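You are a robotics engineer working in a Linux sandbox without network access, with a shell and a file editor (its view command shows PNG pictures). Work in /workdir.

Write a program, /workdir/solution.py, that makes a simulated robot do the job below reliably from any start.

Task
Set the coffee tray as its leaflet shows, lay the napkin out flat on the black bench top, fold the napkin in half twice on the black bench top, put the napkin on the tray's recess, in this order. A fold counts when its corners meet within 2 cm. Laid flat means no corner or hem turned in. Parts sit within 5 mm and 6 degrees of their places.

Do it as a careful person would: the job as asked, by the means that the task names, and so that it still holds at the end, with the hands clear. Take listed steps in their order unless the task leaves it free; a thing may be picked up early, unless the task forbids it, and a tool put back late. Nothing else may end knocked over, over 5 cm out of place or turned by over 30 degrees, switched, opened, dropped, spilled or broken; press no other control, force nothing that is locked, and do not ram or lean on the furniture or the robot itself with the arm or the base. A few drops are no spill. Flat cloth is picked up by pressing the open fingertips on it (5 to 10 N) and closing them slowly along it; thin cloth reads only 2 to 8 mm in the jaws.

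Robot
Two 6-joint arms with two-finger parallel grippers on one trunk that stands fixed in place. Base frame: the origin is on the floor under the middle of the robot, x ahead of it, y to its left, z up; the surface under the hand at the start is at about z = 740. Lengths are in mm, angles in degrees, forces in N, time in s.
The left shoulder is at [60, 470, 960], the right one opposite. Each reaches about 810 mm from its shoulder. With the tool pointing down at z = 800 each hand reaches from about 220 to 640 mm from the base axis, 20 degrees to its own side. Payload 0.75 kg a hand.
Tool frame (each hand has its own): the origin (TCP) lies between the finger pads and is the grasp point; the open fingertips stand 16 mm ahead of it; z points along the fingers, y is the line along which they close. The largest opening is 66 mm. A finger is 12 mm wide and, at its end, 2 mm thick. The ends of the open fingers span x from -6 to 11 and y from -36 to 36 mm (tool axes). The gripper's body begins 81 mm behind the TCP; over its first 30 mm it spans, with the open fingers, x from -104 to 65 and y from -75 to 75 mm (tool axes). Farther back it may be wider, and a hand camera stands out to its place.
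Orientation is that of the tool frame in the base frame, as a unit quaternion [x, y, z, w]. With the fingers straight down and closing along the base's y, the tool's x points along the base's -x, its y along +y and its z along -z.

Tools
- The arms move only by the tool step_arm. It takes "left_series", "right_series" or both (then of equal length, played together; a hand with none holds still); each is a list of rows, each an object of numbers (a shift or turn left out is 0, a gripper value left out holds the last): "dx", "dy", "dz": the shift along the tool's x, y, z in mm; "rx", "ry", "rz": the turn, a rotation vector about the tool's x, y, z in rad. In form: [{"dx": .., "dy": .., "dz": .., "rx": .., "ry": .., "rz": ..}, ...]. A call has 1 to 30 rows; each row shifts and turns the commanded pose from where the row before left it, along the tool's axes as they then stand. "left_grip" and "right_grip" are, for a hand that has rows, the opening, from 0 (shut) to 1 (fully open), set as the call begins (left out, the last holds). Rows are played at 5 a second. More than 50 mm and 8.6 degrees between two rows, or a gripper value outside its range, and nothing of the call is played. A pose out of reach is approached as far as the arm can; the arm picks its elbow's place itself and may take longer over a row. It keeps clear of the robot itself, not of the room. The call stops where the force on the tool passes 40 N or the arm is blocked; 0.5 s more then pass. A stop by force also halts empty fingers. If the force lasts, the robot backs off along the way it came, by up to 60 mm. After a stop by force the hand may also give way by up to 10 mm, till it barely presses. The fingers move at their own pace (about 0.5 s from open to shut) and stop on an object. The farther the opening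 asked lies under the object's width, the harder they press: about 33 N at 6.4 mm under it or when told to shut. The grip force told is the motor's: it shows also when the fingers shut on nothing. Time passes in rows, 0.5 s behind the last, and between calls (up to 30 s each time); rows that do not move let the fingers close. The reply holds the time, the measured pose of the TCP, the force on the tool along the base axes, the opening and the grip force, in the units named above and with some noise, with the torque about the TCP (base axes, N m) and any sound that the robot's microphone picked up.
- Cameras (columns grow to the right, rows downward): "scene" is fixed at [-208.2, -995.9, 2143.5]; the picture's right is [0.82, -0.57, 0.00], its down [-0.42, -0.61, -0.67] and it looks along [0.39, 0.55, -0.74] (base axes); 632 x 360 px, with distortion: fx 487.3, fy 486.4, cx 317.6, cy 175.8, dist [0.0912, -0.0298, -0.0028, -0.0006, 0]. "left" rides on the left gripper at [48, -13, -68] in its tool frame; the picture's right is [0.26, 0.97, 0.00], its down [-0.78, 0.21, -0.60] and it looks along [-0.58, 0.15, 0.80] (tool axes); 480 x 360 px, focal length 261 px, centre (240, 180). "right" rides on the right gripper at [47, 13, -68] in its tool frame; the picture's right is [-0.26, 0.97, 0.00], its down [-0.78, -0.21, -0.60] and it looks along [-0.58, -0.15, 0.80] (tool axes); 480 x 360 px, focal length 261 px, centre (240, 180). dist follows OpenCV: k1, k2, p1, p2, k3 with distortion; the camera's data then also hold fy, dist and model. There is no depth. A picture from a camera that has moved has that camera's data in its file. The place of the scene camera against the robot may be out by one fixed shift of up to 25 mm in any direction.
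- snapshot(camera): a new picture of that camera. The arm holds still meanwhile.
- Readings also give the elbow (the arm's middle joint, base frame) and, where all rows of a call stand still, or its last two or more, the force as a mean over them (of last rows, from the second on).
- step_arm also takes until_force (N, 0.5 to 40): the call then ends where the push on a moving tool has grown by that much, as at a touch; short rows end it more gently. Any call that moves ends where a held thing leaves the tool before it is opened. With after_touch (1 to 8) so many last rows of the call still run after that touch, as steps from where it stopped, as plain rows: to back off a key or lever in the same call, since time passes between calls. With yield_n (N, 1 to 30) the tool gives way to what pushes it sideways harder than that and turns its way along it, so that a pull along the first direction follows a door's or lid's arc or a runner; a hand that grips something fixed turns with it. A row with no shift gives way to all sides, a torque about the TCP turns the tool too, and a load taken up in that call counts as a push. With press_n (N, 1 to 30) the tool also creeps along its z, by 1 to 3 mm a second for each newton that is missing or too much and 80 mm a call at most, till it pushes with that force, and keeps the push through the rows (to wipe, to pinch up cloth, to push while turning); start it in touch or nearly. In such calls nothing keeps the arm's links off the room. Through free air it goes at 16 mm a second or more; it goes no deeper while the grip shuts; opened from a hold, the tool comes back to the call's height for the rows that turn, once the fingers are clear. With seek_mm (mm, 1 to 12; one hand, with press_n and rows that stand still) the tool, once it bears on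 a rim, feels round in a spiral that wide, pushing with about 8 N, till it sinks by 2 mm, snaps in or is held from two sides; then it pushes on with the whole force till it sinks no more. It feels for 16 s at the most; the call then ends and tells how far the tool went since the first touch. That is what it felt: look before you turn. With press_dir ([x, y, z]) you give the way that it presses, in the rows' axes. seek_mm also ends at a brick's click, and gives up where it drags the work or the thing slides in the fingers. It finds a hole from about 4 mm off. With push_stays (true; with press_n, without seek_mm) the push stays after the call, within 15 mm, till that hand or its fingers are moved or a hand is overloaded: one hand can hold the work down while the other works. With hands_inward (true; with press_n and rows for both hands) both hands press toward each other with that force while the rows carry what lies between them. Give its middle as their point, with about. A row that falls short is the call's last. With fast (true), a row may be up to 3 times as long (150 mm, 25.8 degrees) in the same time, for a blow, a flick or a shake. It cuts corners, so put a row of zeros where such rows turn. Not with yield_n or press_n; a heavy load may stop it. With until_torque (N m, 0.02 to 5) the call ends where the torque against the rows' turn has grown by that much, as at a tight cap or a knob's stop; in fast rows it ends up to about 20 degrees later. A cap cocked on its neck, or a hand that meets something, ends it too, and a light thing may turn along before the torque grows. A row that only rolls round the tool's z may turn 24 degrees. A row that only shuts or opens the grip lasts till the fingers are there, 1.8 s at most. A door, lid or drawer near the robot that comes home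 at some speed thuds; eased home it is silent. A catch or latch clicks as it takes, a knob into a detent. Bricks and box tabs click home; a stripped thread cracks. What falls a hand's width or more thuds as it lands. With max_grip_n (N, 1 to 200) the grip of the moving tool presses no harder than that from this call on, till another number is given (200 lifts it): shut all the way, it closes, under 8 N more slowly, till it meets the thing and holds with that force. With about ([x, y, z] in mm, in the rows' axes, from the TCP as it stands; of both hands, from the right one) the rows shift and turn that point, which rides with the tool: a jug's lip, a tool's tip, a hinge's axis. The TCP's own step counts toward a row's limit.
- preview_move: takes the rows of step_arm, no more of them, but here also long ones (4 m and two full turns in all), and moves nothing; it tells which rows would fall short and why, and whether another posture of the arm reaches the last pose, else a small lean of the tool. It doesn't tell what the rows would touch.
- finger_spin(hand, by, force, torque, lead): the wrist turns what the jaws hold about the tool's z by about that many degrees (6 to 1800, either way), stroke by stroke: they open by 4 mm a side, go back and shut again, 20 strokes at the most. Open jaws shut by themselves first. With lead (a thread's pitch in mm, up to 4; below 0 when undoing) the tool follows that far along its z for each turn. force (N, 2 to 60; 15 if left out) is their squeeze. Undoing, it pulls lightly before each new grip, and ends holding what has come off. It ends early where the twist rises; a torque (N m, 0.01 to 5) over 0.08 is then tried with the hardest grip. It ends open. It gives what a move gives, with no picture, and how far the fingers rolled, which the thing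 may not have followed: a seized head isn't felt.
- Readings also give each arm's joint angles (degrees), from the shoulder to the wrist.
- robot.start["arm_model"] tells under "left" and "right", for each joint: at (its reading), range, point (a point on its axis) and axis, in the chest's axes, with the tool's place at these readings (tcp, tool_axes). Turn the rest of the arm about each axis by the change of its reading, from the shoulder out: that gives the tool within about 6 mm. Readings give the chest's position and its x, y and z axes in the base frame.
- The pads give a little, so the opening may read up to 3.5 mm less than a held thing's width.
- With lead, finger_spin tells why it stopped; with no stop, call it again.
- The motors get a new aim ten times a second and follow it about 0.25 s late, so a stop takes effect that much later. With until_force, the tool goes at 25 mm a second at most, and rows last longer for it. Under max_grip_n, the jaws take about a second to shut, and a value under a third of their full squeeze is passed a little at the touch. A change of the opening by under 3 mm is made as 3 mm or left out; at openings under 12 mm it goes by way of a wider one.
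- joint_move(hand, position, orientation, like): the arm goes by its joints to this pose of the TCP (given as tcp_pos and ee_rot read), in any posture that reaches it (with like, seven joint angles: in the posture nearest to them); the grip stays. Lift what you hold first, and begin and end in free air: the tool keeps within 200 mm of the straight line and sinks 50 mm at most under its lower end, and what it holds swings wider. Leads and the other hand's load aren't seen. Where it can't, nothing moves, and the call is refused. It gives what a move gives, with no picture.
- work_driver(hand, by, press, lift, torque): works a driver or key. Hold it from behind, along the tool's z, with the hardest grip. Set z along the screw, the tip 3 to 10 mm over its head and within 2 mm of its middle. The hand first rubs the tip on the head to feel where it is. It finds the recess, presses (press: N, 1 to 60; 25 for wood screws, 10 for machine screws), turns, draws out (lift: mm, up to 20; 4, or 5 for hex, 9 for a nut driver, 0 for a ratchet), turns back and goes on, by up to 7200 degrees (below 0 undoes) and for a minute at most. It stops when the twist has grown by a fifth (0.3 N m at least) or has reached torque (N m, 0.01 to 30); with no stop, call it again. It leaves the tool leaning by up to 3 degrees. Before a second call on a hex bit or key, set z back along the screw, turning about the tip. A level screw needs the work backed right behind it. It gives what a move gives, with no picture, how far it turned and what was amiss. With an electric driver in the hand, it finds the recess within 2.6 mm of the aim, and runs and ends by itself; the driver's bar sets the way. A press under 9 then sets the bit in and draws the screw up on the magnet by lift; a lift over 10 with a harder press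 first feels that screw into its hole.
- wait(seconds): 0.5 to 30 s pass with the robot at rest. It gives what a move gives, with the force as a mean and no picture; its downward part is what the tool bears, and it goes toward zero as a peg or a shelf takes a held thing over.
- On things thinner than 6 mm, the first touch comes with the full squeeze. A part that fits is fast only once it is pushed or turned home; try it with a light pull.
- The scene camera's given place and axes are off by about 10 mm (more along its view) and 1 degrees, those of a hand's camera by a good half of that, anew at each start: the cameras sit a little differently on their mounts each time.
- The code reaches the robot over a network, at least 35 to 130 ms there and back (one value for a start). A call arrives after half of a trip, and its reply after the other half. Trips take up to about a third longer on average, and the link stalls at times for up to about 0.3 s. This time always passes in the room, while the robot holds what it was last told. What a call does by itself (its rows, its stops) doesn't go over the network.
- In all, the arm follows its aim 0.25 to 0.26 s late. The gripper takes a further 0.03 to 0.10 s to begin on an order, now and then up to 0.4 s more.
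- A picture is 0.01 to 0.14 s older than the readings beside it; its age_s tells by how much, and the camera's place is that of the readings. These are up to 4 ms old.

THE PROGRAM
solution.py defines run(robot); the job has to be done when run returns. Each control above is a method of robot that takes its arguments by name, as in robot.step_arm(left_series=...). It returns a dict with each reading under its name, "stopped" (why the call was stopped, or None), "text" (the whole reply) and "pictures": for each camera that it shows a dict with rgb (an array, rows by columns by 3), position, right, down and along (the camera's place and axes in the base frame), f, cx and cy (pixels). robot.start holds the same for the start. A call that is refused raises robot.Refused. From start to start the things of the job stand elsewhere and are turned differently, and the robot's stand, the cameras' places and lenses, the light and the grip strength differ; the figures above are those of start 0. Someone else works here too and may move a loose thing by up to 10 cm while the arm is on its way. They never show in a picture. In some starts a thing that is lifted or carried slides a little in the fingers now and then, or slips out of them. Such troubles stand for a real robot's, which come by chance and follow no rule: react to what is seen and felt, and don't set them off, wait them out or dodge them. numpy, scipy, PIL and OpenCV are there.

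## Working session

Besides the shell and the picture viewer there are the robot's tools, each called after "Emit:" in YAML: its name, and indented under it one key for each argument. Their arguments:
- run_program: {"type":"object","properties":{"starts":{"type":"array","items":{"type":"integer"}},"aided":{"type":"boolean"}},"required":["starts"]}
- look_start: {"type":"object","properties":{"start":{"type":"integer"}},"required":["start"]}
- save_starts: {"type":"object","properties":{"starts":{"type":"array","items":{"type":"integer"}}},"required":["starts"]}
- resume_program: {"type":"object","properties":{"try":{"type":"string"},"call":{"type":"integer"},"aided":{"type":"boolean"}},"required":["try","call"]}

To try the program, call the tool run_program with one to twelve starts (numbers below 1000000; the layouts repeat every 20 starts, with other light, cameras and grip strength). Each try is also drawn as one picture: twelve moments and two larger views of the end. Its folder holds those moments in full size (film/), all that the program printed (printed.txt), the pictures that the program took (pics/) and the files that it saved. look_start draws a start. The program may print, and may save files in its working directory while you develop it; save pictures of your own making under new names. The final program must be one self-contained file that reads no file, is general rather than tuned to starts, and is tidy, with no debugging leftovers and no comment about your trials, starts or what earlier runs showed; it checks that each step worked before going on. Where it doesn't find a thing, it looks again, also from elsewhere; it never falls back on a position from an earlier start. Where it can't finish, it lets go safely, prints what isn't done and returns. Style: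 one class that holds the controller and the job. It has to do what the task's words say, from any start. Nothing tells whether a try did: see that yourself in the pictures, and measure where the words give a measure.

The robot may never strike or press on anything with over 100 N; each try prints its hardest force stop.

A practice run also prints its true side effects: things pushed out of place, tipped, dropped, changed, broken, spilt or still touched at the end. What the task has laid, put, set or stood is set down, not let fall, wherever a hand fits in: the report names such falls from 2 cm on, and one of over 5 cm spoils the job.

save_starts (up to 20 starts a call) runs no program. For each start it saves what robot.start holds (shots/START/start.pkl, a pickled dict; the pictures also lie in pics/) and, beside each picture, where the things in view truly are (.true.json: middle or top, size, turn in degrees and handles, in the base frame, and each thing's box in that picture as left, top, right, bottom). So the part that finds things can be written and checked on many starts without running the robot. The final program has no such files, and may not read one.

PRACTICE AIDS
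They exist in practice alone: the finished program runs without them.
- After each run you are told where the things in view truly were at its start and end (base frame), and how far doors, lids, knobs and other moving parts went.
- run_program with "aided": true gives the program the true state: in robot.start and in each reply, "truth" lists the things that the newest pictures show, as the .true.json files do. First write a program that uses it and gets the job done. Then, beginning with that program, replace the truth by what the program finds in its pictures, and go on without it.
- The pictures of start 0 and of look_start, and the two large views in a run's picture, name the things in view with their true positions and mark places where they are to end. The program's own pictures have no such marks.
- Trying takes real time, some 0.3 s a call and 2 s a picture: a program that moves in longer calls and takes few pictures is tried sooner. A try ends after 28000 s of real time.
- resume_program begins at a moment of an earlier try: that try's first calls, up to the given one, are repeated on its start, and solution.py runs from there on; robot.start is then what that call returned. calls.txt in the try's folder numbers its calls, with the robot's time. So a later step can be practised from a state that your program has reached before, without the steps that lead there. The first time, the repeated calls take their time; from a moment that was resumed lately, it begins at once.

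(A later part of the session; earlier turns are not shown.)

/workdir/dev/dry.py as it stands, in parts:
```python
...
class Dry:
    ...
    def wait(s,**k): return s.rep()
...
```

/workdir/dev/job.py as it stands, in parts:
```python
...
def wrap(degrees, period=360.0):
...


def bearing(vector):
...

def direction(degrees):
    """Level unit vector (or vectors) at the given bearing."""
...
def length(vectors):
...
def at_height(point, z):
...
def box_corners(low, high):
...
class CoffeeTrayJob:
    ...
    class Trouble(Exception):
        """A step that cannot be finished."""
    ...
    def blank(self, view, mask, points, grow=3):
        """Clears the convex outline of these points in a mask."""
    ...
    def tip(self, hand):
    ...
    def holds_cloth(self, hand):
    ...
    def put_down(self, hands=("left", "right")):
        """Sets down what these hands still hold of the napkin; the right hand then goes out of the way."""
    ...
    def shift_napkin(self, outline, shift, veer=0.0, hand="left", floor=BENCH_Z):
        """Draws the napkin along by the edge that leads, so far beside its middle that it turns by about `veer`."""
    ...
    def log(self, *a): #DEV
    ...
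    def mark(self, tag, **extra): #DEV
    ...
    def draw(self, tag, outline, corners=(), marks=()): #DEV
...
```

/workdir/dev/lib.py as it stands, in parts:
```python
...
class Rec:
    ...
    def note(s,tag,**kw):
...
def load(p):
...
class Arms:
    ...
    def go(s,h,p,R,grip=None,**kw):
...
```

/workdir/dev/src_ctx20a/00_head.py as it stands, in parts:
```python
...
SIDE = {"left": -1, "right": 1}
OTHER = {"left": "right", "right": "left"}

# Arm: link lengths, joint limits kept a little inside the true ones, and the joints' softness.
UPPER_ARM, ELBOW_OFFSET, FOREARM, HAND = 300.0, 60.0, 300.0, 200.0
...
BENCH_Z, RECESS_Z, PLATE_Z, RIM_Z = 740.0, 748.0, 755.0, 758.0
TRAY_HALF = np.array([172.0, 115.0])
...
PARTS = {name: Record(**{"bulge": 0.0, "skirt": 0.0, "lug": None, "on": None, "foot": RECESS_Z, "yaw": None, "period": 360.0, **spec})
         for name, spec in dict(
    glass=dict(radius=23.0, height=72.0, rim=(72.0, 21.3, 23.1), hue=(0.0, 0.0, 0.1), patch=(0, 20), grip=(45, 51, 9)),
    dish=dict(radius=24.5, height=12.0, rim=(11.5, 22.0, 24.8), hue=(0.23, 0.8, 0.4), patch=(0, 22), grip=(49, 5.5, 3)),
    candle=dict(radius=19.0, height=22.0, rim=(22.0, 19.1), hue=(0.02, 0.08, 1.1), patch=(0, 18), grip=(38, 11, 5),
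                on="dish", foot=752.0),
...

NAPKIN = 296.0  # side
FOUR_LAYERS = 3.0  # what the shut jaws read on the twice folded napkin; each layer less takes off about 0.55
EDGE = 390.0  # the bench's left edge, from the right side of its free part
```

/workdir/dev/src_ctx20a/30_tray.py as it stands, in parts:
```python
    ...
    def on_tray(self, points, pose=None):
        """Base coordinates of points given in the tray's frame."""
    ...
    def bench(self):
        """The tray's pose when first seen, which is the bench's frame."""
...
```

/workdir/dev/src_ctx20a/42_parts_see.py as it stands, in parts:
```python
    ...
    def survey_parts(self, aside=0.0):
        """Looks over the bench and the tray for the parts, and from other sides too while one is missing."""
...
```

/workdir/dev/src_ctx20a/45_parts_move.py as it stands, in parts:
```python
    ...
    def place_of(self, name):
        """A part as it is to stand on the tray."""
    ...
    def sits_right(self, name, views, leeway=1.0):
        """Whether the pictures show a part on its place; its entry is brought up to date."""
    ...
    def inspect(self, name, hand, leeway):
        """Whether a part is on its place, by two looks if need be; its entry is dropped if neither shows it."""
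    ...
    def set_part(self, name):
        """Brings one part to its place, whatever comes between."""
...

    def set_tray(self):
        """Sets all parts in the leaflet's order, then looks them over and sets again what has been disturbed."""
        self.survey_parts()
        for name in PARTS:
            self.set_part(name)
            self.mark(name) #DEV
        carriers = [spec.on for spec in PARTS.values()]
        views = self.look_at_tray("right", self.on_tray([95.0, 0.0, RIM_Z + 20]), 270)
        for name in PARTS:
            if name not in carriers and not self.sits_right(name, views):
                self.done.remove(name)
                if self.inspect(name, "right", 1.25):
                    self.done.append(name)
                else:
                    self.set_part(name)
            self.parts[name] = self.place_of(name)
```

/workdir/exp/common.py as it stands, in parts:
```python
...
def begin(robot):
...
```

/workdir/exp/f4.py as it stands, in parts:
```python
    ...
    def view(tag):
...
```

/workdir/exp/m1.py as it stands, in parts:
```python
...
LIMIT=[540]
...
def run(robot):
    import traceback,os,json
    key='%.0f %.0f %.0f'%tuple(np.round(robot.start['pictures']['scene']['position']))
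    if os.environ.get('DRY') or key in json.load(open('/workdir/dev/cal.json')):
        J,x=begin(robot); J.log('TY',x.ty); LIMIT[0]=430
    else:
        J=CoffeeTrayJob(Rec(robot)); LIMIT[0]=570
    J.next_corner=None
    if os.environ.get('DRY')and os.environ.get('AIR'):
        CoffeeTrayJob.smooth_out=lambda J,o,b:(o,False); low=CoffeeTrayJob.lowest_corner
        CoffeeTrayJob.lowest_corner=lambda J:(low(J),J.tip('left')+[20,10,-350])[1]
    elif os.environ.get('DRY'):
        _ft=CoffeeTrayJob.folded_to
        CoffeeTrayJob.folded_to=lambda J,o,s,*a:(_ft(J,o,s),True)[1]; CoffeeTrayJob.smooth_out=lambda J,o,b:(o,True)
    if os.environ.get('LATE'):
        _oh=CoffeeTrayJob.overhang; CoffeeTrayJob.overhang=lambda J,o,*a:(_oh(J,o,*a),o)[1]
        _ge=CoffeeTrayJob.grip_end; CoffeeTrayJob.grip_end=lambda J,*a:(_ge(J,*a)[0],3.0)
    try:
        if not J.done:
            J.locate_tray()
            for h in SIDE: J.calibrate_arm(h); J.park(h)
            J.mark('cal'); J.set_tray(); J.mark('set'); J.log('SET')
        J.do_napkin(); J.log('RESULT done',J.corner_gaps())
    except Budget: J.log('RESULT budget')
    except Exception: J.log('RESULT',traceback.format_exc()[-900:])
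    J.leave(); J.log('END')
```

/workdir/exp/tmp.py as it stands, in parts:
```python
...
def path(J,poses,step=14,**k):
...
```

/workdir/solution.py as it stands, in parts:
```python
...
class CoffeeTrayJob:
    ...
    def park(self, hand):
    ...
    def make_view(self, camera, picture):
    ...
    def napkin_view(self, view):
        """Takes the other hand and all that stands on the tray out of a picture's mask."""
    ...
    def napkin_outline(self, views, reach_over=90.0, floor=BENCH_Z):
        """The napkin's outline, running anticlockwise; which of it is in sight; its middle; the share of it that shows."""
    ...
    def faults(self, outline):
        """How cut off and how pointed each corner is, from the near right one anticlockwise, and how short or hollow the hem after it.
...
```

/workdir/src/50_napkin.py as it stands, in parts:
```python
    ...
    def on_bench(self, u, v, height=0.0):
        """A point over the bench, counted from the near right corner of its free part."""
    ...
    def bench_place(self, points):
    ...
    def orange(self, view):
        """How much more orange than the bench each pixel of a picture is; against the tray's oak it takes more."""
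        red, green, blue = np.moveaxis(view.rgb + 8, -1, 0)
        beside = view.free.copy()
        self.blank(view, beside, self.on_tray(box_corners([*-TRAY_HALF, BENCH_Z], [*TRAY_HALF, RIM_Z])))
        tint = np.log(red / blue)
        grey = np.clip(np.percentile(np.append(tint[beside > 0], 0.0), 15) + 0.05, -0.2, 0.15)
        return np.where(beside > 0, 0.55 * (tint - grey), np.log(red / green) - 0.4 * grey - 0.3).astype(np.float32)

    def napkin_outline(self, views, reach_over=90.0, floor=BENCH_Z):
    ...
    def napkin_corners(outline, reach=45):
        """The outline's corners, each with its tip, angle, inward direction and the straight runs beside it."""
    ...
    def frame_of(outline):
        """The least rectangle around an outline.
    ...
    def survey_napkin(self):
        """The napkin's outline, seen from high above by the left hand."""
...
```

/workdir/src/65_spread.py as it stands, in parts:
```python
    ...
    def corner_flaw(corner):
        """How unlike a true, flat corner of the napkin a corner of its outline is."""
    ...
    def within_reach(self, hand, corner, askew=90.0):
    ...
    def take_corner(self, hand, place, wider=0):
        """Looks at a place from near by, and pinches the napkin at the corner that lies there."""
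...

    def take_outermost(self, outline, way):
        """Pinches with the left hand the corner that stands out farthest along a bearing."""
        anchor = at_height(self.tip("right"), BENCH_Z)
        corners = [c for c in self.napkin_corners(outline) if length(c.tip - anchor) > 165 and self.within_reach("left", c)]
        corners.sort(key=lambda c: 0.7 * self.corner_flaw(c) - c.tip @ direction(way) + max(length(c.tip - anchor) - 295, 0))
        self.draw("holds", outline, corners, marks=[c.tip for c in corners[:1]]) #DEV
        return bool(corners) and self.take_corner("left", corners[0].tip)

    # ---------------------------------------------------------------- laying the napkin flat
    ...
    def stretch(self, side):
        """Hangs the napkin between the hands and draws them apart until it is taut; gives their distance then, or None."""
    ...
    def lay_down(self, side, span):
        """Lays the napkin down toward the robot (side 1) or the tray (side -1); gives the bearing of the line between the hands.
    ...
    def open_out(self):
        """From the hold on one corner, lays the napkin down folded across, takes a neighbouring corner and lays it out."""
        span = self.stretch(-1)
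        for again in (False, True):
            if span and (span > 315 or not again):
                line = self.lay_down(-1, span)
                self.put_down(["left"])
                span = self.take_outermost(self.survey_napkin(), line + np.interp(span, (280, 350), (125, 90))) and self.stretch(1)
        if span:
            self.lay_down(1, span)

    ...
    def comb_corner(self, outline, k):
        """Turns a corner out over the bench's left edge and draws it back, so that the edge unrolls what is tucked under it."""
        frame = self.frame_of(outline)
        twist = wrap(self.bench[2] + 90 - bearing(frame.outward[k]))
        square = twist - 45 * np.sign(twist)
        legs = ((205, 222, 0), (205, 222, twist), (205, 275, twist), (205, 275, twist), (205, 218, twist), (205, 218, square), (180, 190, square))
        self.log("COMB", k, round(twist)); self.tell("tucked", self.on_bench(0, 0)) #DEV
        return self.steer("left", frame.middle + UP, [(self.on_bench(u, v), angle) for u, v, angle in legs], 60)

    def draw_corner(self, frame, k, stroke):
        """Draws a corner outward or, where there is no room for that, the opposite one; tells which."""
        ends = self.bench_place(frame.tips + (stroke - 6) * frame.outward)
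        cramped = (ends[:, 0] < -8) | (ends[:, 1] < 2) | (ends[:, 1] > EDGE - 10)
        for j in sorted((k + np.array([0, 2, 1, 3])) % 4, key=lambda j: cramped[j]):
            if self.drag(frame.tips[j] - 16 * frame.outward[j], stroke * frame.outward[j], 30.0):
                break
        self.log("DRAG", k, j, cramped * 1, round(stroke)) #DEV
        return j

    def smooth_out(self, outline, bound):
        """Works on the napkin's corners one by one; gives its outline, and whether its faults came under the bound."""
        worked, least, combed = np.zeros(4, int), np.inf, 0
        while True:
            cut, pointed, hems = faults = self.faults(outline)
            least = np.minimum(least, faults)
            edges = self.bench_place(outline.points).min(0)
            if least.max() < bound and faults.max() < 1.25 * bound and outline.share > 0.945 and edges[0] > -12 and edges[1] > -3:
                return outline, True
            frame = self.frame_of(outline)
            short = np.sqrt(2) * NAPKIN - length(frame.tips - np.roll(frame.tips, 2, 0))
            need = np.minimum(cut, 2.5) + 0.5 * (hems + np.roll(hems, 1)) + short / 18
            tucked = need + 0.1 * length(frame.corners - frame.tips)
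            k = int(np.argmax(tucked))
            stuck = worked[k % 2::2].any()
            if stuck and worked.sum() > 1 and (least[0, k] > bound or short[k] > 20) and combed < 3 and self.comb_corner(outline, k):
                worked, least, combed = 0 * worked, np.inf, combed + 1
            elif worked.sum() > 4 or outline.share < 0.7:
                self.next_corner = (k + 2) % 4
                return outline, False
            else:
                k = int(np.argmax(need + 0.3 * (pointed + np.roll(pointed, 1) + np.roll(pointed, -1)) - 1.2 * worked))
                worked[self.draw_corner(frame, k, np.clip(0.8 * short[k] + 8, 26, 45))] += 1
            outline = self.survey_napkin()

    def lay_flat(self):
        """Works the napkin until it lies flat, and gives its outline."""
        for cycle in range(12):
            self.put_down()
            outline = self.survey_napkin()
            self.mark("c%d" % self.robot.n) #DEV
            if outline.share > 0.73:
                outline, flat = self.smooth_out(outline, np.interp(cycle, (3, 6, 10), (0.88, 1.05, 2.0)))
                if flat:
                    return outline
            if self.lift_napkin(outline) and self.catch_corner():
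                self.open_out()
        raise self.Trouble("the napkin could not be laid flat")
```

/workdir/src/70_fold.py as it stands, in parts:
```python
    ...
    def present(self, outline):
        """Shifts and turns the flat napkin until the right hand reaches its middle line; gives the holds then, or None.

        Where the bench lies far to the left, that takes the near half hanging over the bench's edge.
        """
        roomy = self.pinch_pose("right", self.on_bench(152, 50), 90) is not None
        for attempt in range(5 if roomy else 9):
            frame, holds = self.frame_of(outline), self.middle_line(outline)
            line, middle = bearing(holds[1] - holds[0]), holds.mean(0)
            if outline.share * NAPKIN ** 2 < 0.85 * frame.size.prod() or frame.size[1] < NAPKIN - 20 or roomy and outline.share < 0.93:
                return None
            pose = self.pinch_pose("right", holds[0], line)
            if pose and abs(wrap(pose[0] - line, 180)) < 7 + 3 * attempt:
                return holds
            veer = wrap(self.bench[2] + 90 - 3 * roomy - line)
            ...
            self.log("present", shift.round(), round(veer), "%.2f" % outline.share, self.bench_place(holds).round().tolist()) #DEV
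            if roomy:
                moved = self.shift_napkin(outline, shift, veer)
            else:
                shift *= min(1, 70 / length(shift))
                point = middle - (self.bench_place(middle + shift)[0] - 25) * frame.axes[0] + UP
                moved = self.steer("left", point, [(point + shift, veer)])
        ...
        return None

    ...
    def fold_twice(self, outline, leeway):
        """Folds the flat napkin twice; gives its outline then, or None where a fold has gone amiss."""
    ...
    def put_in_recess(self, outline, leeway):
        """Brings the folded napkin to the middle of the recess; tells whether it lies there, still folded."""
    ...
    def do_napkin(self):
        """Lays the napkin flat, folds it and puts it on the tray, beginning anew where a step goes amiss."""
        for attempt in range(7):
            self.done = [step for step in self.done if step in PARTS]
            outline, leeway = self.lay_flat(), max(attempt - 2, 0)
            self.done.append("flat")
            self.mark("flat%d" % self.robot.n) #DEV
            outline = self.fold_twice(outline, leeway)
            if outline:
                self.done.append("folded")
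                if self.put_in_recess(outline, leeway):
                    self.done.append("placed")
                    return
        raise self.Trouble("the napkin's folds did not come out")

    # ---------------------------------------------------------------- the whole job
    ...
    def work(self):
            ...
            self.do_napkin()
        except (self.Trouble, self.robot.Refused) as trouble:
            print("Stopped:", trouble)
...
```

```bash
cd /workdir; cp -r src dev/src_ctx21a; python3 - <<'E'
import re
def sub(f,a,b):
    s=open(f).read(); assert s.count(a)==1,(f,a,s.count(a)); open(f,'w').write(s.replace(a,b))
sub('src/50_napkin.py','''        """How much more orange than the bench each pixel of a picture is; against the tray's oak it takes more."""
        red, green, blue = np.moveaxis(view.rgb + 8, -1, 0)
        beside = view.free.copy()
        self.blank(view, beside, self.on_tray(box_corners([*-TRAY_HALF, BENCH_Z], [*TRAY_HALF, RIM_Z])))
        tint = np.log(red / blue)
''','''        """How much more orange than the bench each pixel of a picture is; against the tray's oak it takes more."""
        red, green, blue = np.moveaxis(view.rgb + 8, -1, 0)
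        beside, outside = view.free.copy(), view.free.copy()
        self.blank(view, beside, self.on_tray(box_corners([*-TRAY_HALF, BENCH_Z], [*TRAY_HALF, RIM_Z])))
        self.blank(view, outside, np.array([self.on_bench(u, v) for u in (0, 415) for v in (0, EDGE - 5)]), 0)
        glare = (outside == 0) & (red > 258)
        tint = np.log((red + 2 * glare * (red - blue)) / blue)
''')
sub('src/65_spread.py','''    def take_outermost(self, outline, way):
        """Pinches with the left hand the corner that stands out farthest along a bearing."""
        anchor = at_height(self.tip("right"), BENCH_Z)
        corners = [c for c in self.napkin_corners(outline) if length(c.tip - anchor) > 165 and self.within_reach("left", c)]
        corners.sort(key=lambda c: 0.7 * self.corner_flaw(c) - c.tip @ direction(way) + max(length(c.tip - anchor) - 295, 0))
        self.draw("holds", outline, corners, marks=[c.tip for c in corners[:1]]) #DEV
        return bool(corners) and self.take_corner("left", corners[0].tip)
''','''    def take_outermost(self, way):
        """Takes with the left hand the corner that stands out farthest along a bearing; gives what `stretch` then gives."""
        for _ in range(2):
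            self.put_down(["left"])
            outline, anchor = self.survey_napkin(), at_height(self.tip("right"), BENCH_Z)
            corners = [c for c in self.napkin_corners(outline) if length(c.tip - anchor) > 165 and self.within_reach("left", c)]
            corners.sort(key=lambda c: 0.7 * self.corner_flaw(c) - c.tip @ direction(way) + max(length(c.tip - anchor) - 295, 0))
            self.draw("holds", outline, corners, marks=[c.tip for c in corners[:1]]) #DEV
            if not (corners and self.take_corner("left", corners[0].tip)):
                break
            span = self.stretch(1)
            if span or not self.holds_cloth("right") or self.tip("right")[2] > BENCH_Z + 140:
                return span
        return None
''')
sub('src/65_spread.py','''                line = self.lay_down(-1, span)
                self.put_down(["left"])
                span = self.take_outermost(self.survey_napkin(), line + np.interp(span, (280, 350), (125, 90))) and self.stretch(1)
''','''                span = self.take_outermost(self.lay_down(-1, span) + np.interp(span, (280, 350), (125, 90)))
''')
sub('src/65_spread.py','''        """Turns a corner out over the bench's left edge and draws it back, so that the edge unrolls what is tucked under it."""
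        frame = self.frame_of(outline)
        twist = wrap(self.bench[2] + 90 - bearing(frame.outward[k]))
        square = twist - 45 * np.sign(twist)
''','''        """Turns a corner out over the bench's left edge and draws it back, so that the edge unrolls what is tucked under it.

        The cloth lags behind the fingers, so they turn a little farther than it is to go.
        """
        frame = self.frame_of(outline)
        twist = wrap(self.bench[2] + 90 - bearing(frame.outward[k]))
        twist, square = 1.12 * twist, 1.27 * twist - 70 * np.sign(twist)
''')
sub('src/65_spread.py','''        """Draws a corner outward or, where there is no room for that, the opposite one; tells which."""
        ends = self.bench_place(frame.tips + (stroke - 6) * frame.outward)
        cramped = (ends[:, 0] < -8) | (ends[:, 1] < 2) | (ends[:, 1] > EDGE - 10)
        for j in sorted((k + np.array([0, 2, 1, 3])) % 4, key=lambda j: cramped[j]):
''','''        """Draws a corner outward or, where the napkin has more room for that, another one; tells which."""
        ends = self.bench_place(frame.tips + stroke * (0.5 + 0.35 * np.eye(4))[..., None] * frame.outward[:, None])
        cramped = (np.maximum([-6, 4] - ends, 0) + np.maximum(ends - [410, EDGE - 10], 0)).sum((1, 2))
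        for j in np.argsort(cramped + np.roll([0, 30, 3, 30], k)):
''')
sub('src/65_spread.py','self.log("DRAG", k, j, cramped * 1, round(stroke))','self.log("DRAG", k, j, cramped.round(), round(stroke))')
sub('src/65_spread.py','''            stuck = worked[k % 2::2].any()
            if stuck and worked.sum() > 1 and (least[0, k] > bound or short[k] > 20) and combed < 3 and self.comb_corner(outline, k):
''','''            stuck = worked[k % 2::2].any() and worked.sum() > 1 + combed and (least[0, k] > bound or short[k] > 20)
            if stuck and combed < 2 and self.comb_corner(outline, k):
''')
sub('src/65_spread.py','''            elif worked.sum() > 4 or outline.share < 0.7:''','''            elif worked.sum() > 4 or outline.share < 0.65:''')
sub('src/65_spread.py','''        for cycle in range(12):
            self.put_down()''','''        while self.lateness() < 1:
            self.put_down()''')
sub('src/65_spread.py','np.interp(cycle, (3, 6, 10), (0.88, 1.05, 2.0))','np.interp(self.lateness(), (0.3, 0.6, 0.9), (0.9, 1.1, 1.7))')
sub('src/65_spread.py','''    def lay_flat(self):''','''    def lateness(self):
        return self.reply["time_s"] / TIME_LIMIT

    def lay_flat(self):''')
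sub('src/00_head.py','''NAPKIN = 296.0  # side''','''TIME_LIMIT = 3900.0  # s, after which the napkin is not begun anew
NAPKIN = 296.0  # side''')
sub('src/70_fold.py','''            if roomy:
                moved = self.shift_napkin(outline, shift, veer)
''','''            if roomy:
                if length(shift) < 1.5 * abs(veer):
                    shift, veer = 1.5 * abs(veer) * direction(45), 0.6 * veer
                moved = self.shift_napkin(outline, shift, veer)
''')
sub('src/70_fold.py','''        for attempt in range(7):
            self.done = [step for step in self.done if step in PARTS]
            outline, leeway = self.lay_flat(), max(attempt - 2, 0)
            self.done.append("flat")
            self.mark("flat%d" % self.robot.n) #DEV
            outline = self.fold_twice(outline, leeway)
            if outline:
                self.done.append("folded")
                if self.put_in_recess(outline, leeway):
                    self.done.append("placed")
                    return
        raise self.Trouble("the napkin's folds did not come out")
''','''        while "placed" not in self.done:
            self.done = [step for step in self.done if step in PARTS]
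            try:
                outline = self.lay_flat()
                self.done.append("flat")
                self.mark("flat%d" % self.robot.n) #DEV
                leeway = np.interp(self.lateness(), (0.4, 0.8, 0.95), (0, 4, 12))
                outline = self.fold_twice(outline, leeway)
                if outline:
                    self.done.append("folded")
                    self.look_over_tray(1.6)
                    if self.put_in_recess(outline, leeway):
                        self.done.append("placed")
            except (self.robot.Refused, *MISREADINGS) as mishap:
                self.log("MISHAP", __import__("traceback").format_exc()[-700:]) #DEV
                print("Beginning the napkin anew:", mishap)
                self.note(self.robot.wait(seconds=30))
''')
sub('src/70_fold.py','''        except (self.Trouble, self.robot.Refused) as trouble:''','''        except (self.Trouble, self.robot.Refused, *MISREADINGS) as trouble:''')
sub('src/00_head.py','''OTHER = {"left": "right", "right": "left"}
''','''OTHER = {"left": "right", "right": "left"}
MISREADINGS = ValueError, IndexError, TypeError  # what comes of a picture that makes no sense
''')
sub('src/45_parts_move.py','''    def set_tray(self):
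        """Sets all parts in the leaflet's order, then looks them over and sets again what has been disturbed."""
        self.survey_parts()
        for name in PARTS:
            self.set_part(name)
            self.mark(name) #DEV
        carriers''','''    def look_over_tray(self, leeway):
        """Looks the parts over, and sets again what has been disturbed."""
        carriers''')
sub('src/45_parts_move.py','''            if name not in carriers and not self.sits_right(name, views):
                self.done.remove(name)
                if self.inspect(name, "right", 1.25):''','''            if name not in carriers and not self.sits_right(name, views, leeway - 0.25):
                self.done.remove(name)
                if self.inspect(name, "right", leeway):''')
s=open('src/45_parts_move.py').read().rstrip('\n')+'''

    def set_tray(self):
        """Sets all parts in the leaflet's order."""
        self.survey_parts()
        for name in PARTS:
            self.set_part(name)
            self.mark(name) #DEV
        self.look_over_tray(1.25)
'''
open('src/45_parts_move.py','w').write(s)
E
cat src/30_tray.py | sed -n 100,236p; cat src/42_parts_see.py | sed -n 120,189p; cat dev/go.sh; grep -n "class Rec" -A32 dev/lib.py
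```

```text
            moved = [self.project(view, points, self.moved(start, change + 0.01 * e)) for e in np.eye(6)]
            rows = (np.sum((np.array(moved) - pixels) * normals, 2).T / 0.01)[found]
            noise = np.where(points[found, 2] == BENCH_Z, 1.5, 0.6) * max(1.0, reach / 3)
            step, information, left = self.robust_fit(rows, miss[found], noise, stiffness, -change)
            change += step
        fits, shown = np.sum(np.abs(left) < 0.9), np.sum(sample(free, pixels) > 0.99)
        view.fit = int(fits), int(shown), change.round(1) #DEV
        if fits < max(25, 0.6 * shown):
            return None
        play = np.diag(np.array([0.4, 0.4, 0.4, 0.08, 0.08, 0.08]) ** 2)
        weight = np.linalg.cholesky(np.linalg.inv(np.linalg.inv(information - 0.99 * stiffness) + play)).T
        return Record(hand=view.camera, q=view.q, pose=self.moved(start, change), weight=weight, tray=np.array(tray))

    @staticmethod
    def robust_fit(rows, wanted, noise, stiffness, prior):
        """Solves rows @ step = wanted against outliers; gives the step, its information and what is left over."""
        step = np.zeros(len(prior))
        for _ in range(6):
            weight = 1 / (noise ** 2 + 2 * (wanted - rows @ step) ** 2)
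            information = stiffness + rows.T * weight @ rows
            step = np.linalg.solve(information, stiffness @ prior + rows.T * weight @ wanted)
        return step, information, wanted - rows @ step

    def sighting_miss(self, sighting, values):
        """By how many of its own errors a sighting differs from the arm's errors and tray pose in `values`."""
        eye, axes = self.camera_over_tray(sighting.hand, sighting.q, values[:17], values[17:])
        rotation = spin_vector(axes @ sighting.pose[1].T)
        return sighting.weight @ np.r_[eye - self.moved(sighting.pose, np.r_[0, 0, 0, rotation])[0], rotation]

    def adjust(self):
        """Fits both arms' errors to all sightings of the tray, which may have been moved now and then."""
        count = len(self.sightings)
        state = np.concatenate([self.estimate[:34]] + [sighting.tray for sighting in self.sightings])
        prior = np.diag(np.r_[1 / ERROR_SPREAD ** 2, 1 / ERROR_SPREAD ** 2, np.full(3 * count, 1e-6)])
        for stage in range(5):
            matrix, pull = prior.copy(), -prior[:, :34] @ state[:34]
            for k, sighting in enumerate(self.sightings):
                tray = 34 + 3 * k + np.arange(3)
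                used = np.r_[ERRORS[sighting.hand], tray]
                miss = self.sighting_miss(sighting, state[used])
                if stage == 0 or k > count - 8:
                    sighting.rows = np.array([self.sighting_miss(sighting, state[used] + 0.01 * e) - miss
                                              for e in np.eye(20)]).T / 0.01
                trust = 1 / (1 + (stage > 1) * miss @ miss / 15)
                matrix[np.ix_(used, used)] += trust * sighting.rows.T @ sighting.rows
                pull[used] -= trust * sighting.rows.T @ miss
                sighting.miss = miss @ miss #DEV
                if k:
                    tie = np.hstack([np.eye(3), -np.eye(3)]) / (sighting.drift * np.array([[1], [1], [0.25]]))
                    matrix[np.ix_(np.r_[tray, tray - 3], np.r_[tray, tray - 3])] += tie.T @ tie
                    pull[np.r_[tray, tray - 3]] -= tie.T @ tie @ state[np.r_[tray, tray - 3]]
            state += np.linalg.solve(matrix, pull)
        for sighting, tray in zip(self.sightings, state[34:].reshape(-1, 3)):
            sighting.tray = tray
        self.estimate = np.r_[state[:34], state[-3:]]
        self.covariance = np.linalg.inv(matrix)[:34, :34] #DEV

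    def calibrate(self, view, drift=0.1, search=False):
        """Refines the arm's errors and the tray's pose from one picture; tells whether the tray was seen in it.

        `drift` is how far the tray may have been nudged since the last picture; with `search` it may be anywhere.
        """
        tray = self.find_tray([view]) if search else self.estimate[TRAY_POSE]
        sighting = None if tray is None else self.sight_tray(view, tray, 18.0 if search else 6.0)
        if sighting is None:
            return False
        sighting.drift = drift
        self.sightings.append(sighting)
        self.adjust()
        if length(self.sighting_miss(sighting, self.estimate[np.r_[ERRORS[view.camera], TRAY_POSE]])) > 8:
            sighting.drift = 100.0
            self.adjust()
        self.place_view(view)
        for name in self.done:
            self.parts[name] = self.place_of(name)
        return True

    @staticmethod
    def finger_pieces(gap):
        """Corners of convex pieces that make up the fingers."""
        return [np.array([(x, side * (gap / 2 + y), z) for z, *spans in FINGER_SECTIONS[k:k + 2]
                          for x in spans[:2] for y in spans[2:]]) for side in (-1, 1) for k in (0, 1)]

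    def survey_poses(self, hand, count=7):
        """Poses, as unlike each other as can be, from which the hand's camera sees most of the tray."""
        target = self.on_tray([30.0, 0.0, PLATE_Z])
        outward = bearing(target - self.shoulder(hand))
        view = self.make_view(hand, self.robot.start["pictures"][hand])
        marks = self.on_tray(self.tray_edges(np.zeros(3))[0])
        poses, joints = [], []
        for swing, tilt, roll, distance, back in itertools.product(
                (0, -35, 35), (0, -15, 15, 30, 45), (0, -90, 90, 160), (310, 240), (0, 70, 140)):
            axes = tool_axes(outward + swing, tilt) @ turn("z", SIDE[hand] * roll)
            position = self.aim(hand, target - back * direction(outward), distance, axes)
            if position[2] > 890 and self.reaches(hand, position, axes, 4):
                eye, eye_axes = self.camera_on_tool(hand)
                pixels = self.project(view, marks, (position + axes @ eye, axes @ eye_axes))
                if sample(view.free, pixels).mean() > 0.45 and length(position - target) < 400:
                    poses.append((position, axes))
                    joints.append(self.joints_for(hand, position, axes) / [20, 15, 25, 50, 25, 70])
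        apart = length(np.array(joints)[:, None] - joints)
        chosen = [0]
        while len(chosen) < min(count, len(poses)):
            chosen.append(int(apart[chosen].min(0).argmax()))
        order = [chosen.pop(0)]
        while chosen:
            order.append(chosen.pop(int(apart[order[-1], chosen].argmin())))
        return [poses[k] for k in order]

    def locate_tray(self):
        """Finds the tray and calibrates both arms on it."""
        views = [self.make_view(hand, self.robot.start["pictures"][hand]) for hand in SIDE]
        for hand in SIDE:
            self.take_posture(hand, self.joints(hand))
            self.park(hand)
        pose = self.find_tray(views + [self.snap("scene")])
        for hand in SIDE:
            if pose is None:
                self.swing_to(hand, [330.0, -200.0 * SIDE[hand], 1060.0], tool_axes(35.0 * SIDE[hand]), gap=OPENING)
                views.append(self.snap(hand))
                self.park(hand)
                pose = self.find_tray(views)
        if pose is None:
            raise self.Trouble("the tray was not found")
        self.estimate[TRAY_POSE] = pose
        self.calibrate(self.look_down("right", self.on_tray([0.0, 0.0, PLATE_Z]), 400), search=True)
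        self.park("right")

    def calibrate_arm(self, hand):
        good = 0
        for position, axes in self.survey_poses(hand):
            self.swing_to(hand, position, axes, gap=OPENING, rest=3)
            view = self.snap(hand)
            good += self.calibrate(view, search=True)
            self.log("calibrate", hand, view.q.round(), getattr(view, "fit", None), self.estimate[TRAY_POSE], [round(s.miss) for s in self.sightings]) #DEV
        if good < 4:
            raise self.Trouble("the %s arm could not be calibrated on the tray" % hand)
                for radius, height in ((31, 43), (35, 43), (39, 40), (41, 34)):
                    rings = [ring(view, radius, height, aside) for aside in (-7, -2, 0, 2, 7)]
                    seen = np.prod([free for _, free in rings], 0)
                    score += seen * sum(k * hues[:, 0] for k, (hues, _) in zip((1.5, -1, -1, -1, 1.5), rings))
                    weight += seen
            else:
                offsets = np.arange(-3.5, 3.6, 0.25)
                strength, seen = self.rim_strength(view, spec, pose, offsets, 360)
                miss, found = self.peaks(strength, offsets, seen, 0.2)
                scallops = found * (miss - ndimage.median_filter(miss, 37, mode="wrap"))
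                score += np.clip(scallops, -1, 1) @ np.cos(10 * np.radians(angles[:, None] - angles))
                weight += found.sum()
        score = ndimage.gaussian_filter1d(score / (weight + 0.1 * weight.max()), 2, mode="wrap")
        part.yaw_score = score.max() #DEV
        return wrap(float(score.argmax())) if score.max() > {"jug": 0.025, "cup": 0.12, "pumpkin": 0.0}[part.name] else None

    @staticmethod
    def upright(name, foot, yaw=None):
        return Record(name=name, foot=foot, lean=np.zeros(2), yaw=yaw)

    def measure(self, guess, views, reach=3.0):
        """An upright part near the guess with its place and turn as the pictures show them; None if it is not there."""
        foot = guess.foot
        grid = self.level_grid(foot[:2] - 40 - reach, foot[:2] + 41 + reach, foot[2], 1.0)
        ring, colour = self.rim_scores(guess.name, views, grid)
        best = np.unravel_index(np.where(length(grid - foot) < reach, ring + colour, 0).argmax(), ring.shape)
        part = self.fit_rim(self.upright(guess.name, grid[best], guess.yaw), views, [3, 3, 0.1, 0.1, 0.1])
        if PARTS[part.name].yaw is not None:
            part.yaw = self.find_yaw(part, views)
        self.log("measure", part.name, len(views), "%.2f+%.2f" % (ring[best], colour[best]), "share %.2f/%d" % (part.share, part.shown), (part.foot - foot)[:2], part.yaw) #DEV
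        clear = part.share > (0.2 if part.name == "glass" and reach > 10 else 0.25) and part.share * part.shown > min(10 * len(views), 30)
        unmistakable = reach > 5 and ring[best] > 0.45 and part.share > 0.55
        return part if clear and (unmistakable or ring[best] > 0.2 and colour[best] > 0.25) else None

    def find_parts(self, views):
        """Takes the places of all parts that are not yet set from these pictures."""
        self.parts = {name: self.parts[name] for name in self.done}
        grid = self.on_tray(self.level_grid(*PARTS_AREA, BENCH_Z, 1.0), self.bench)
        local = self.to_tray(grid)
        beyond = (np.abs(local[..., :2]) - TRAY_HALF).max(-1)
        grid[beyond < 0, 2] = np.where(local[beyond < 0, 0] > PLATE_U, PLATE_Z, RECESS_Z)
        likely = np.where(grid[..., 2] == PLATE_Z, 0.7, 1.0) * ((beyond > 12) | (beyond < 0))
        for names in (set(PARTS) - {"glass"}, {"glass"}):
            scores = {name: sum(self.rim_scores(name, views, grid)) for name in names - set(self.parts)}
            while scores:
                for part in self.parts.values():
                    likely *= length((grid - part.foot)[..., :2]) > PARTS[part.name].radius + 16
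                name = max(scores, key=lambda name: (scores[name] * likely).max())
                score, found = scores.pop(name) * likely, []
                while len(found) < 5 and not (any(found) and name != "glass"):
                    foot = grid[np.unravel_index(score.argmax(), score.shape)]
                    found.append(self.measure(self.upright(name, foot), views))
                    score *= length(grid - foot) > 10
                if any(found):
                    self.parts[name] = max(filter(None, found), key=lambda part: part.share ** 2 * part.shown)
            views = [Record(**{**vars(view), "free": self.tray_free(view)}) for view in views]

    def survey_parts(self, aside=0.0):
        """Looks over the bench and the tray for the parts, and from other sides too while one is missing."""
        self.use("right")
        views = []
        for aside in aside + np.array([0.0, 35.0, -35.0]):
            for u, v in ((-40, -30), (-130, -215), (0, -215), (130, -210), (240, -160)):
                place = self.on_tray([u, v, RIM_Z], self.bench)
                views.append(self.look_down("right", place, 290, bearing(place - self.shoulder("right")) + aside))
            self.calibrate(views[-5], drift=1.0) or self.calibrate(views[-5], search=True)
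            self.find_parts(views)
            if len(self.parts) == len(PARTS):
                break
        self.check_parts() #DEV
#!/bin/bash
# go.sh exp/X.py : build and dry-run on a flat napkin
cd /workdir; python3 dev/build.py $1; DRY="048_start7 flat" timeout 500 python3 dev/dry.py 048_start7 158 2>&1 | tail -${2:-4}
3:class Rec:
4-    """wraps robot and records calls"""
5-    def __init__(s, robot):
6-        s.r=robot; s.Refused=robot.Refused; s.start=robot.start; s.f=open('log.pkl','wb'); s.n=0
7-        pickle.dump(('start',{},robot.start),s.f); s.f.flush()
8-    def __getattr__(s,name):
9-        fn=getattr(s.r,name)
10-        def call(**kw):
11-            rep=fn(**kw); s.n+=1
12-            pickle.dump((name,kw,{k:v for k,v in rep.items()}),s.f); s.f.flush()
13-            return rep
14-        return call
15-    def note(s,tag,**kw):
16-        pickle.dump(('note',dict(tag=tag,**kw),{}),s.f); s.f.flush()
17-def load(p):
18-    out=[]
19-    with open(p,'rb') as f:
20-        while True:
21-            try: out.append(pickle.load(f))
22-            except EOFError: break
23-    return out
24-DOWN=np.array([[-1,0,0],[0,1,0],[0,0,-1.]])
25-def Rz(d): return Rot.from_euler('z',d,degrees=True).as_matrix()
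26-def Ry(d): return Rot.from_euler('y',d,degrees=True).as_matrix()
27-def Rx(d): return Rot.from_euler('x',d,degrees=True).as_matrix()
28-def pose(r,h): return np.array(r[h+'_tcp_pos'],float), Rot.from_quat(r[h+'_ee_rot']).as_matrix()
29-def rows_between(p0,R0,p1,R1,step=40,ang=7.5):
30-    rv=Rot.from_matrix(R0.T@R1).as_rotvec()
31-    n=int(max(1,np.ceil(np.linalg.norm(p1-p0)/step),np.ceil(np.degrees(np.linalg.norm(rv))/ang)))
32-    rows=[];R=R0
33-    for i in range(n):
34-        d=R.T@(p1-p0)/n
35-        rows.append(dict(dx=d[0],dy=d[1],dz=d[2],rx=rv[0]/n,ry=rv[1]/n,rz=rv[2]/n))
```

```bash
cd /workdir; python3 - <<'E'
def sub(f,a,b):
    s=open(f).read(); assert s.count(a)==1,(f,a,s.count(a)); open(f,'w').write(s.replace(a,b))
sub('src/70_fold.py','''        while "placed" not in self.done:
''','''        for _ in range(30):
''')
sub('src/70_fold.py','''                        self.done.append("placed")
            except''','''                        self.done.append("placed")
                        return
            except''')
sub('src/70_fold.py','''                self.note(self.robot.wait(seconds=30))
''','''        raise self.Trouble("the napkin's folds did not come out")
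''')
sub('src/45_parts_move.py','''            self.parts[name] = self.place_of(name)

    def set_tray''','''            self.parts[name] = self.place_of(name)
        self.park("right")

    def set_tray''')
sub('exp/m1.py','''J,x=begin(robot); J.log('TY',x.ty); LIMIT[0]=430''','''J,x=begin(robot); J.log('TY',x.ty); LIMIT[0]=560; J.look_over_tray=lambda *a:None''')
sub('exp/m1.py','LIMIT[0]=570','LIMIT[0]=800')
E
cat > /tmp/gl.py <<'E'
import sys; sys.path.insert(0,'/workdir/dev')
import pickle,numpy as np,cv2
src=open('/workdir/solution.py').read(); ns={}; exec(src,ns)
from lib import load
J=ns['CoffeeTrayJob'].__new__(ns['CoffeeTrayJob']); st=pickle.load(open('/workdir/runs/115_start5/ck_c78.pkl','rb'))[0]; J.__dict__.update(st)
J.log=lambda *a:print(*a)
L=load('/workdir/runs/115_start5/log.pkl'); n=0; V=[]
for name,kw,r in L:
    if name=='note': continue
    n+=name!='start'
    if 'left_tcp_pos' in r: J.note(r)
    if name=='snapshot' and kw['camera']=='left':
        V.append(J.napkin_view(J.make_view('left',r['pictures']['left'])))
        if n in (78,106,151,164,176):
            o=J.napkin_outline(V[-2:]); J.faults(o)
E
python3 dev/build.py exp/m1.py; python3 /tmp/gl.py; grep faults runs/115_start5/log.txt; (LATE=1 DRY="048_start7 flat" timeout 500 python3 dev/dry.py 048_start7 158 2>&1 | tail -3; tail -5 /tmp/dry/log.txt); grep -c MISHAP /tmp/dry/log.txt
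```

```text
faults 0.94 [0.7 0.4 1.1 0.5] [0.6 0.  0.6 0.5] [285. 291. 284. 285.] [0. 3. 7. 2.] [413. 396.]
faults 0.96 [0.7 0.4 0.7 0.5] [0.3 0.  0.  0.3] [290. 292. 285. 283.] [0. 0. 6. 4.] [408. 404.]
faults 0.96 [0.8 1.1 0.8 0.5] [0.5 0.  0.  0.2] [269. 292. 290. 284.] [0. 0. 6. 3.] [413. 389.]
faults 0.98 [0.8 0.3 1.1 0.4] [0.4 0.  0.6 0.2] [289. 285. 299. 288.] [0. 6. 4. 2.] [415. 406.]
faults 0.97 [0.6 0.3 0.9 0.4] [0.5 0.  0.2 0.2] [293. 283. 294. 289.] [0. 6. 5. 4.] [420. 399.]
 150.2 #78 faults 0.94 [0.7 0.4 1.5 0.5] [0.6 0.  1.3 0.5] [285. 291. 284. 285.] [ 0.  3. 11.  2.] [413. 396.]
 176.2 #91 faults 0.76 [0.7 0.4 1.4 0.5] [0.3 0.  1.3 0.3] [288. 251. 221. 287.] [ 0. 13. 19.  1.] [396. 339.]
 201.4 #106 faults 0.95 [0.7 0.4 1.  0.5] [0.4 0.  1.2 0.3] [290. 292. 284. 283.] [0. 0. 9. 4.] [408. 404.]
 228.8 #123 faults 0.92 [0.8 0.5 2.5 0.5] [0.4 0.  0.  0.4] [285. 289. 287. 281.] [ 0. 12. 10.  4.] [412. 396.]
 255.2 #136 faults 0.78 [0.8 0.4 1.  0.5] [0.3 0.  0.4 0.2] [289. 254. 217. 291.] [ 0. 70. 18.  0.] [397. 341.]
 279.7 #151 faults 0.96 [0.8 1.1 0.9 0.5] [0.5 0.  0.2 0.3] [269. 292. 290. 284.] [ 0.  0. 10.  3.] [413. 389.]
 299.6 #164 faults 0.97 [0.8 0.3 1.2 0.4] [0.4 0.  0.7 0.2] [289. 285. 299. 289.] [ 0.  6. 10.  2.] [415. 406.]
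dry ok: calls 5 rows 26 cpu 0
    pickle.dump((st,extra),open(f'ck_{tag}.pkl','wb')); robot.note('ck',est=J.estimate,cov=J.covariance,mount=J.mount); J.log('CHECKPOINT',tag,'call',robot.n)
    ~~~~~~~~~~~^^^^^^^^^^^^^^^^^^^^^^^^^^^^^^^^^^^^^^^
AttributeError: Can't get local object 'run.<locals>.<lambda>'

 325.6 #5 END
0
```

```bash
cd /workdir; sed -i 's/J.look_over_tray=lambda \*a:None/CoffeeTrayJob.look_over_tray=lambda *a:None/' exp/m1.py; python3 dev/build.py exp/m1.py; (LATE=1 DRY="048_start7 flat" timeout 250 python3 dev/dry.py 048_start7 158 2>&1 | tail -3; tail -5 /tmp/dry/log.txt | cut -c1-200; grep -c MISHAP /tmp/dry/log.txt; grep -A12 -m1 MISHAP /tmp/dry/log.txt); (AIR=1 DRY="048_start7 flat" timeout 250 python3 dev/dry.py 048_start7 158 2>&1 | tail -3; tail -5 /tmp/dry/log.txt| cut -c1-200;  grep -c MISHAP /tmp/dry/log.txt; grep -A12 -m1 MISHAP /tmp/dry/log.txt); cat dev/cal.json
```

```text
 325.6 #12273 over 125.0 2 [116. 108.]
 325.6 #12273 TRUTH over [[300, 9, 12], [319, 300, 1], [24, 314, 4], [14, 28, 6]] 0.96 753.0
 325.6 #12276 TRUTH laying [[300, 9, 12], [319, 300, 1], [24, 314, 4], [14, 28, 6]] 0.96 753.0
 325.6 #12280 end down 2 [0.2 0.5 0.2]
 325.6 #12280 TRUTH down [[300, 9, 12], [319, 300, 1], [24, 314, 4], [14, 28, 6]] 0.96 753.0
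0
dry ok: calls 606 rows 5055 cpu 12
 325.6 #591 TRUTH laid [[300, 9, 12], [319, 300, 1], [24, 314, 4], [14, 28, 6]] 0.96 753.0
 325.6 #605 TRUTH survey 0.98 [[300, 9, 12], [319, 300, 1], [24, 314, 4], [14, 28, 6]] 0.96 753.0
 325.6 #605 CHECKPOINT c605 call 605
 325.6 #605 RESULT budget
 325.6 #606 END
0
{"-208 -996 2144": "088_start0", "147 675 1596": "088_start1", "-292 -1099 2074": "088_start10", "-35 631 2000": "088_start11", "-39 -729 1910": "088_start12", "223 813 1582": "088_start13", "126 -745 1501": "088_start2", "-96 571 1925": "088_start3", "-412 1038 2107": "088_start33", "-139 1159 2097": "088_start4", "-394 805 2132": "088_start5", "-321 708 2242": "088_start7", "170 684 1597": "089_start6", "31 1116 1582": "089_start9"}
```

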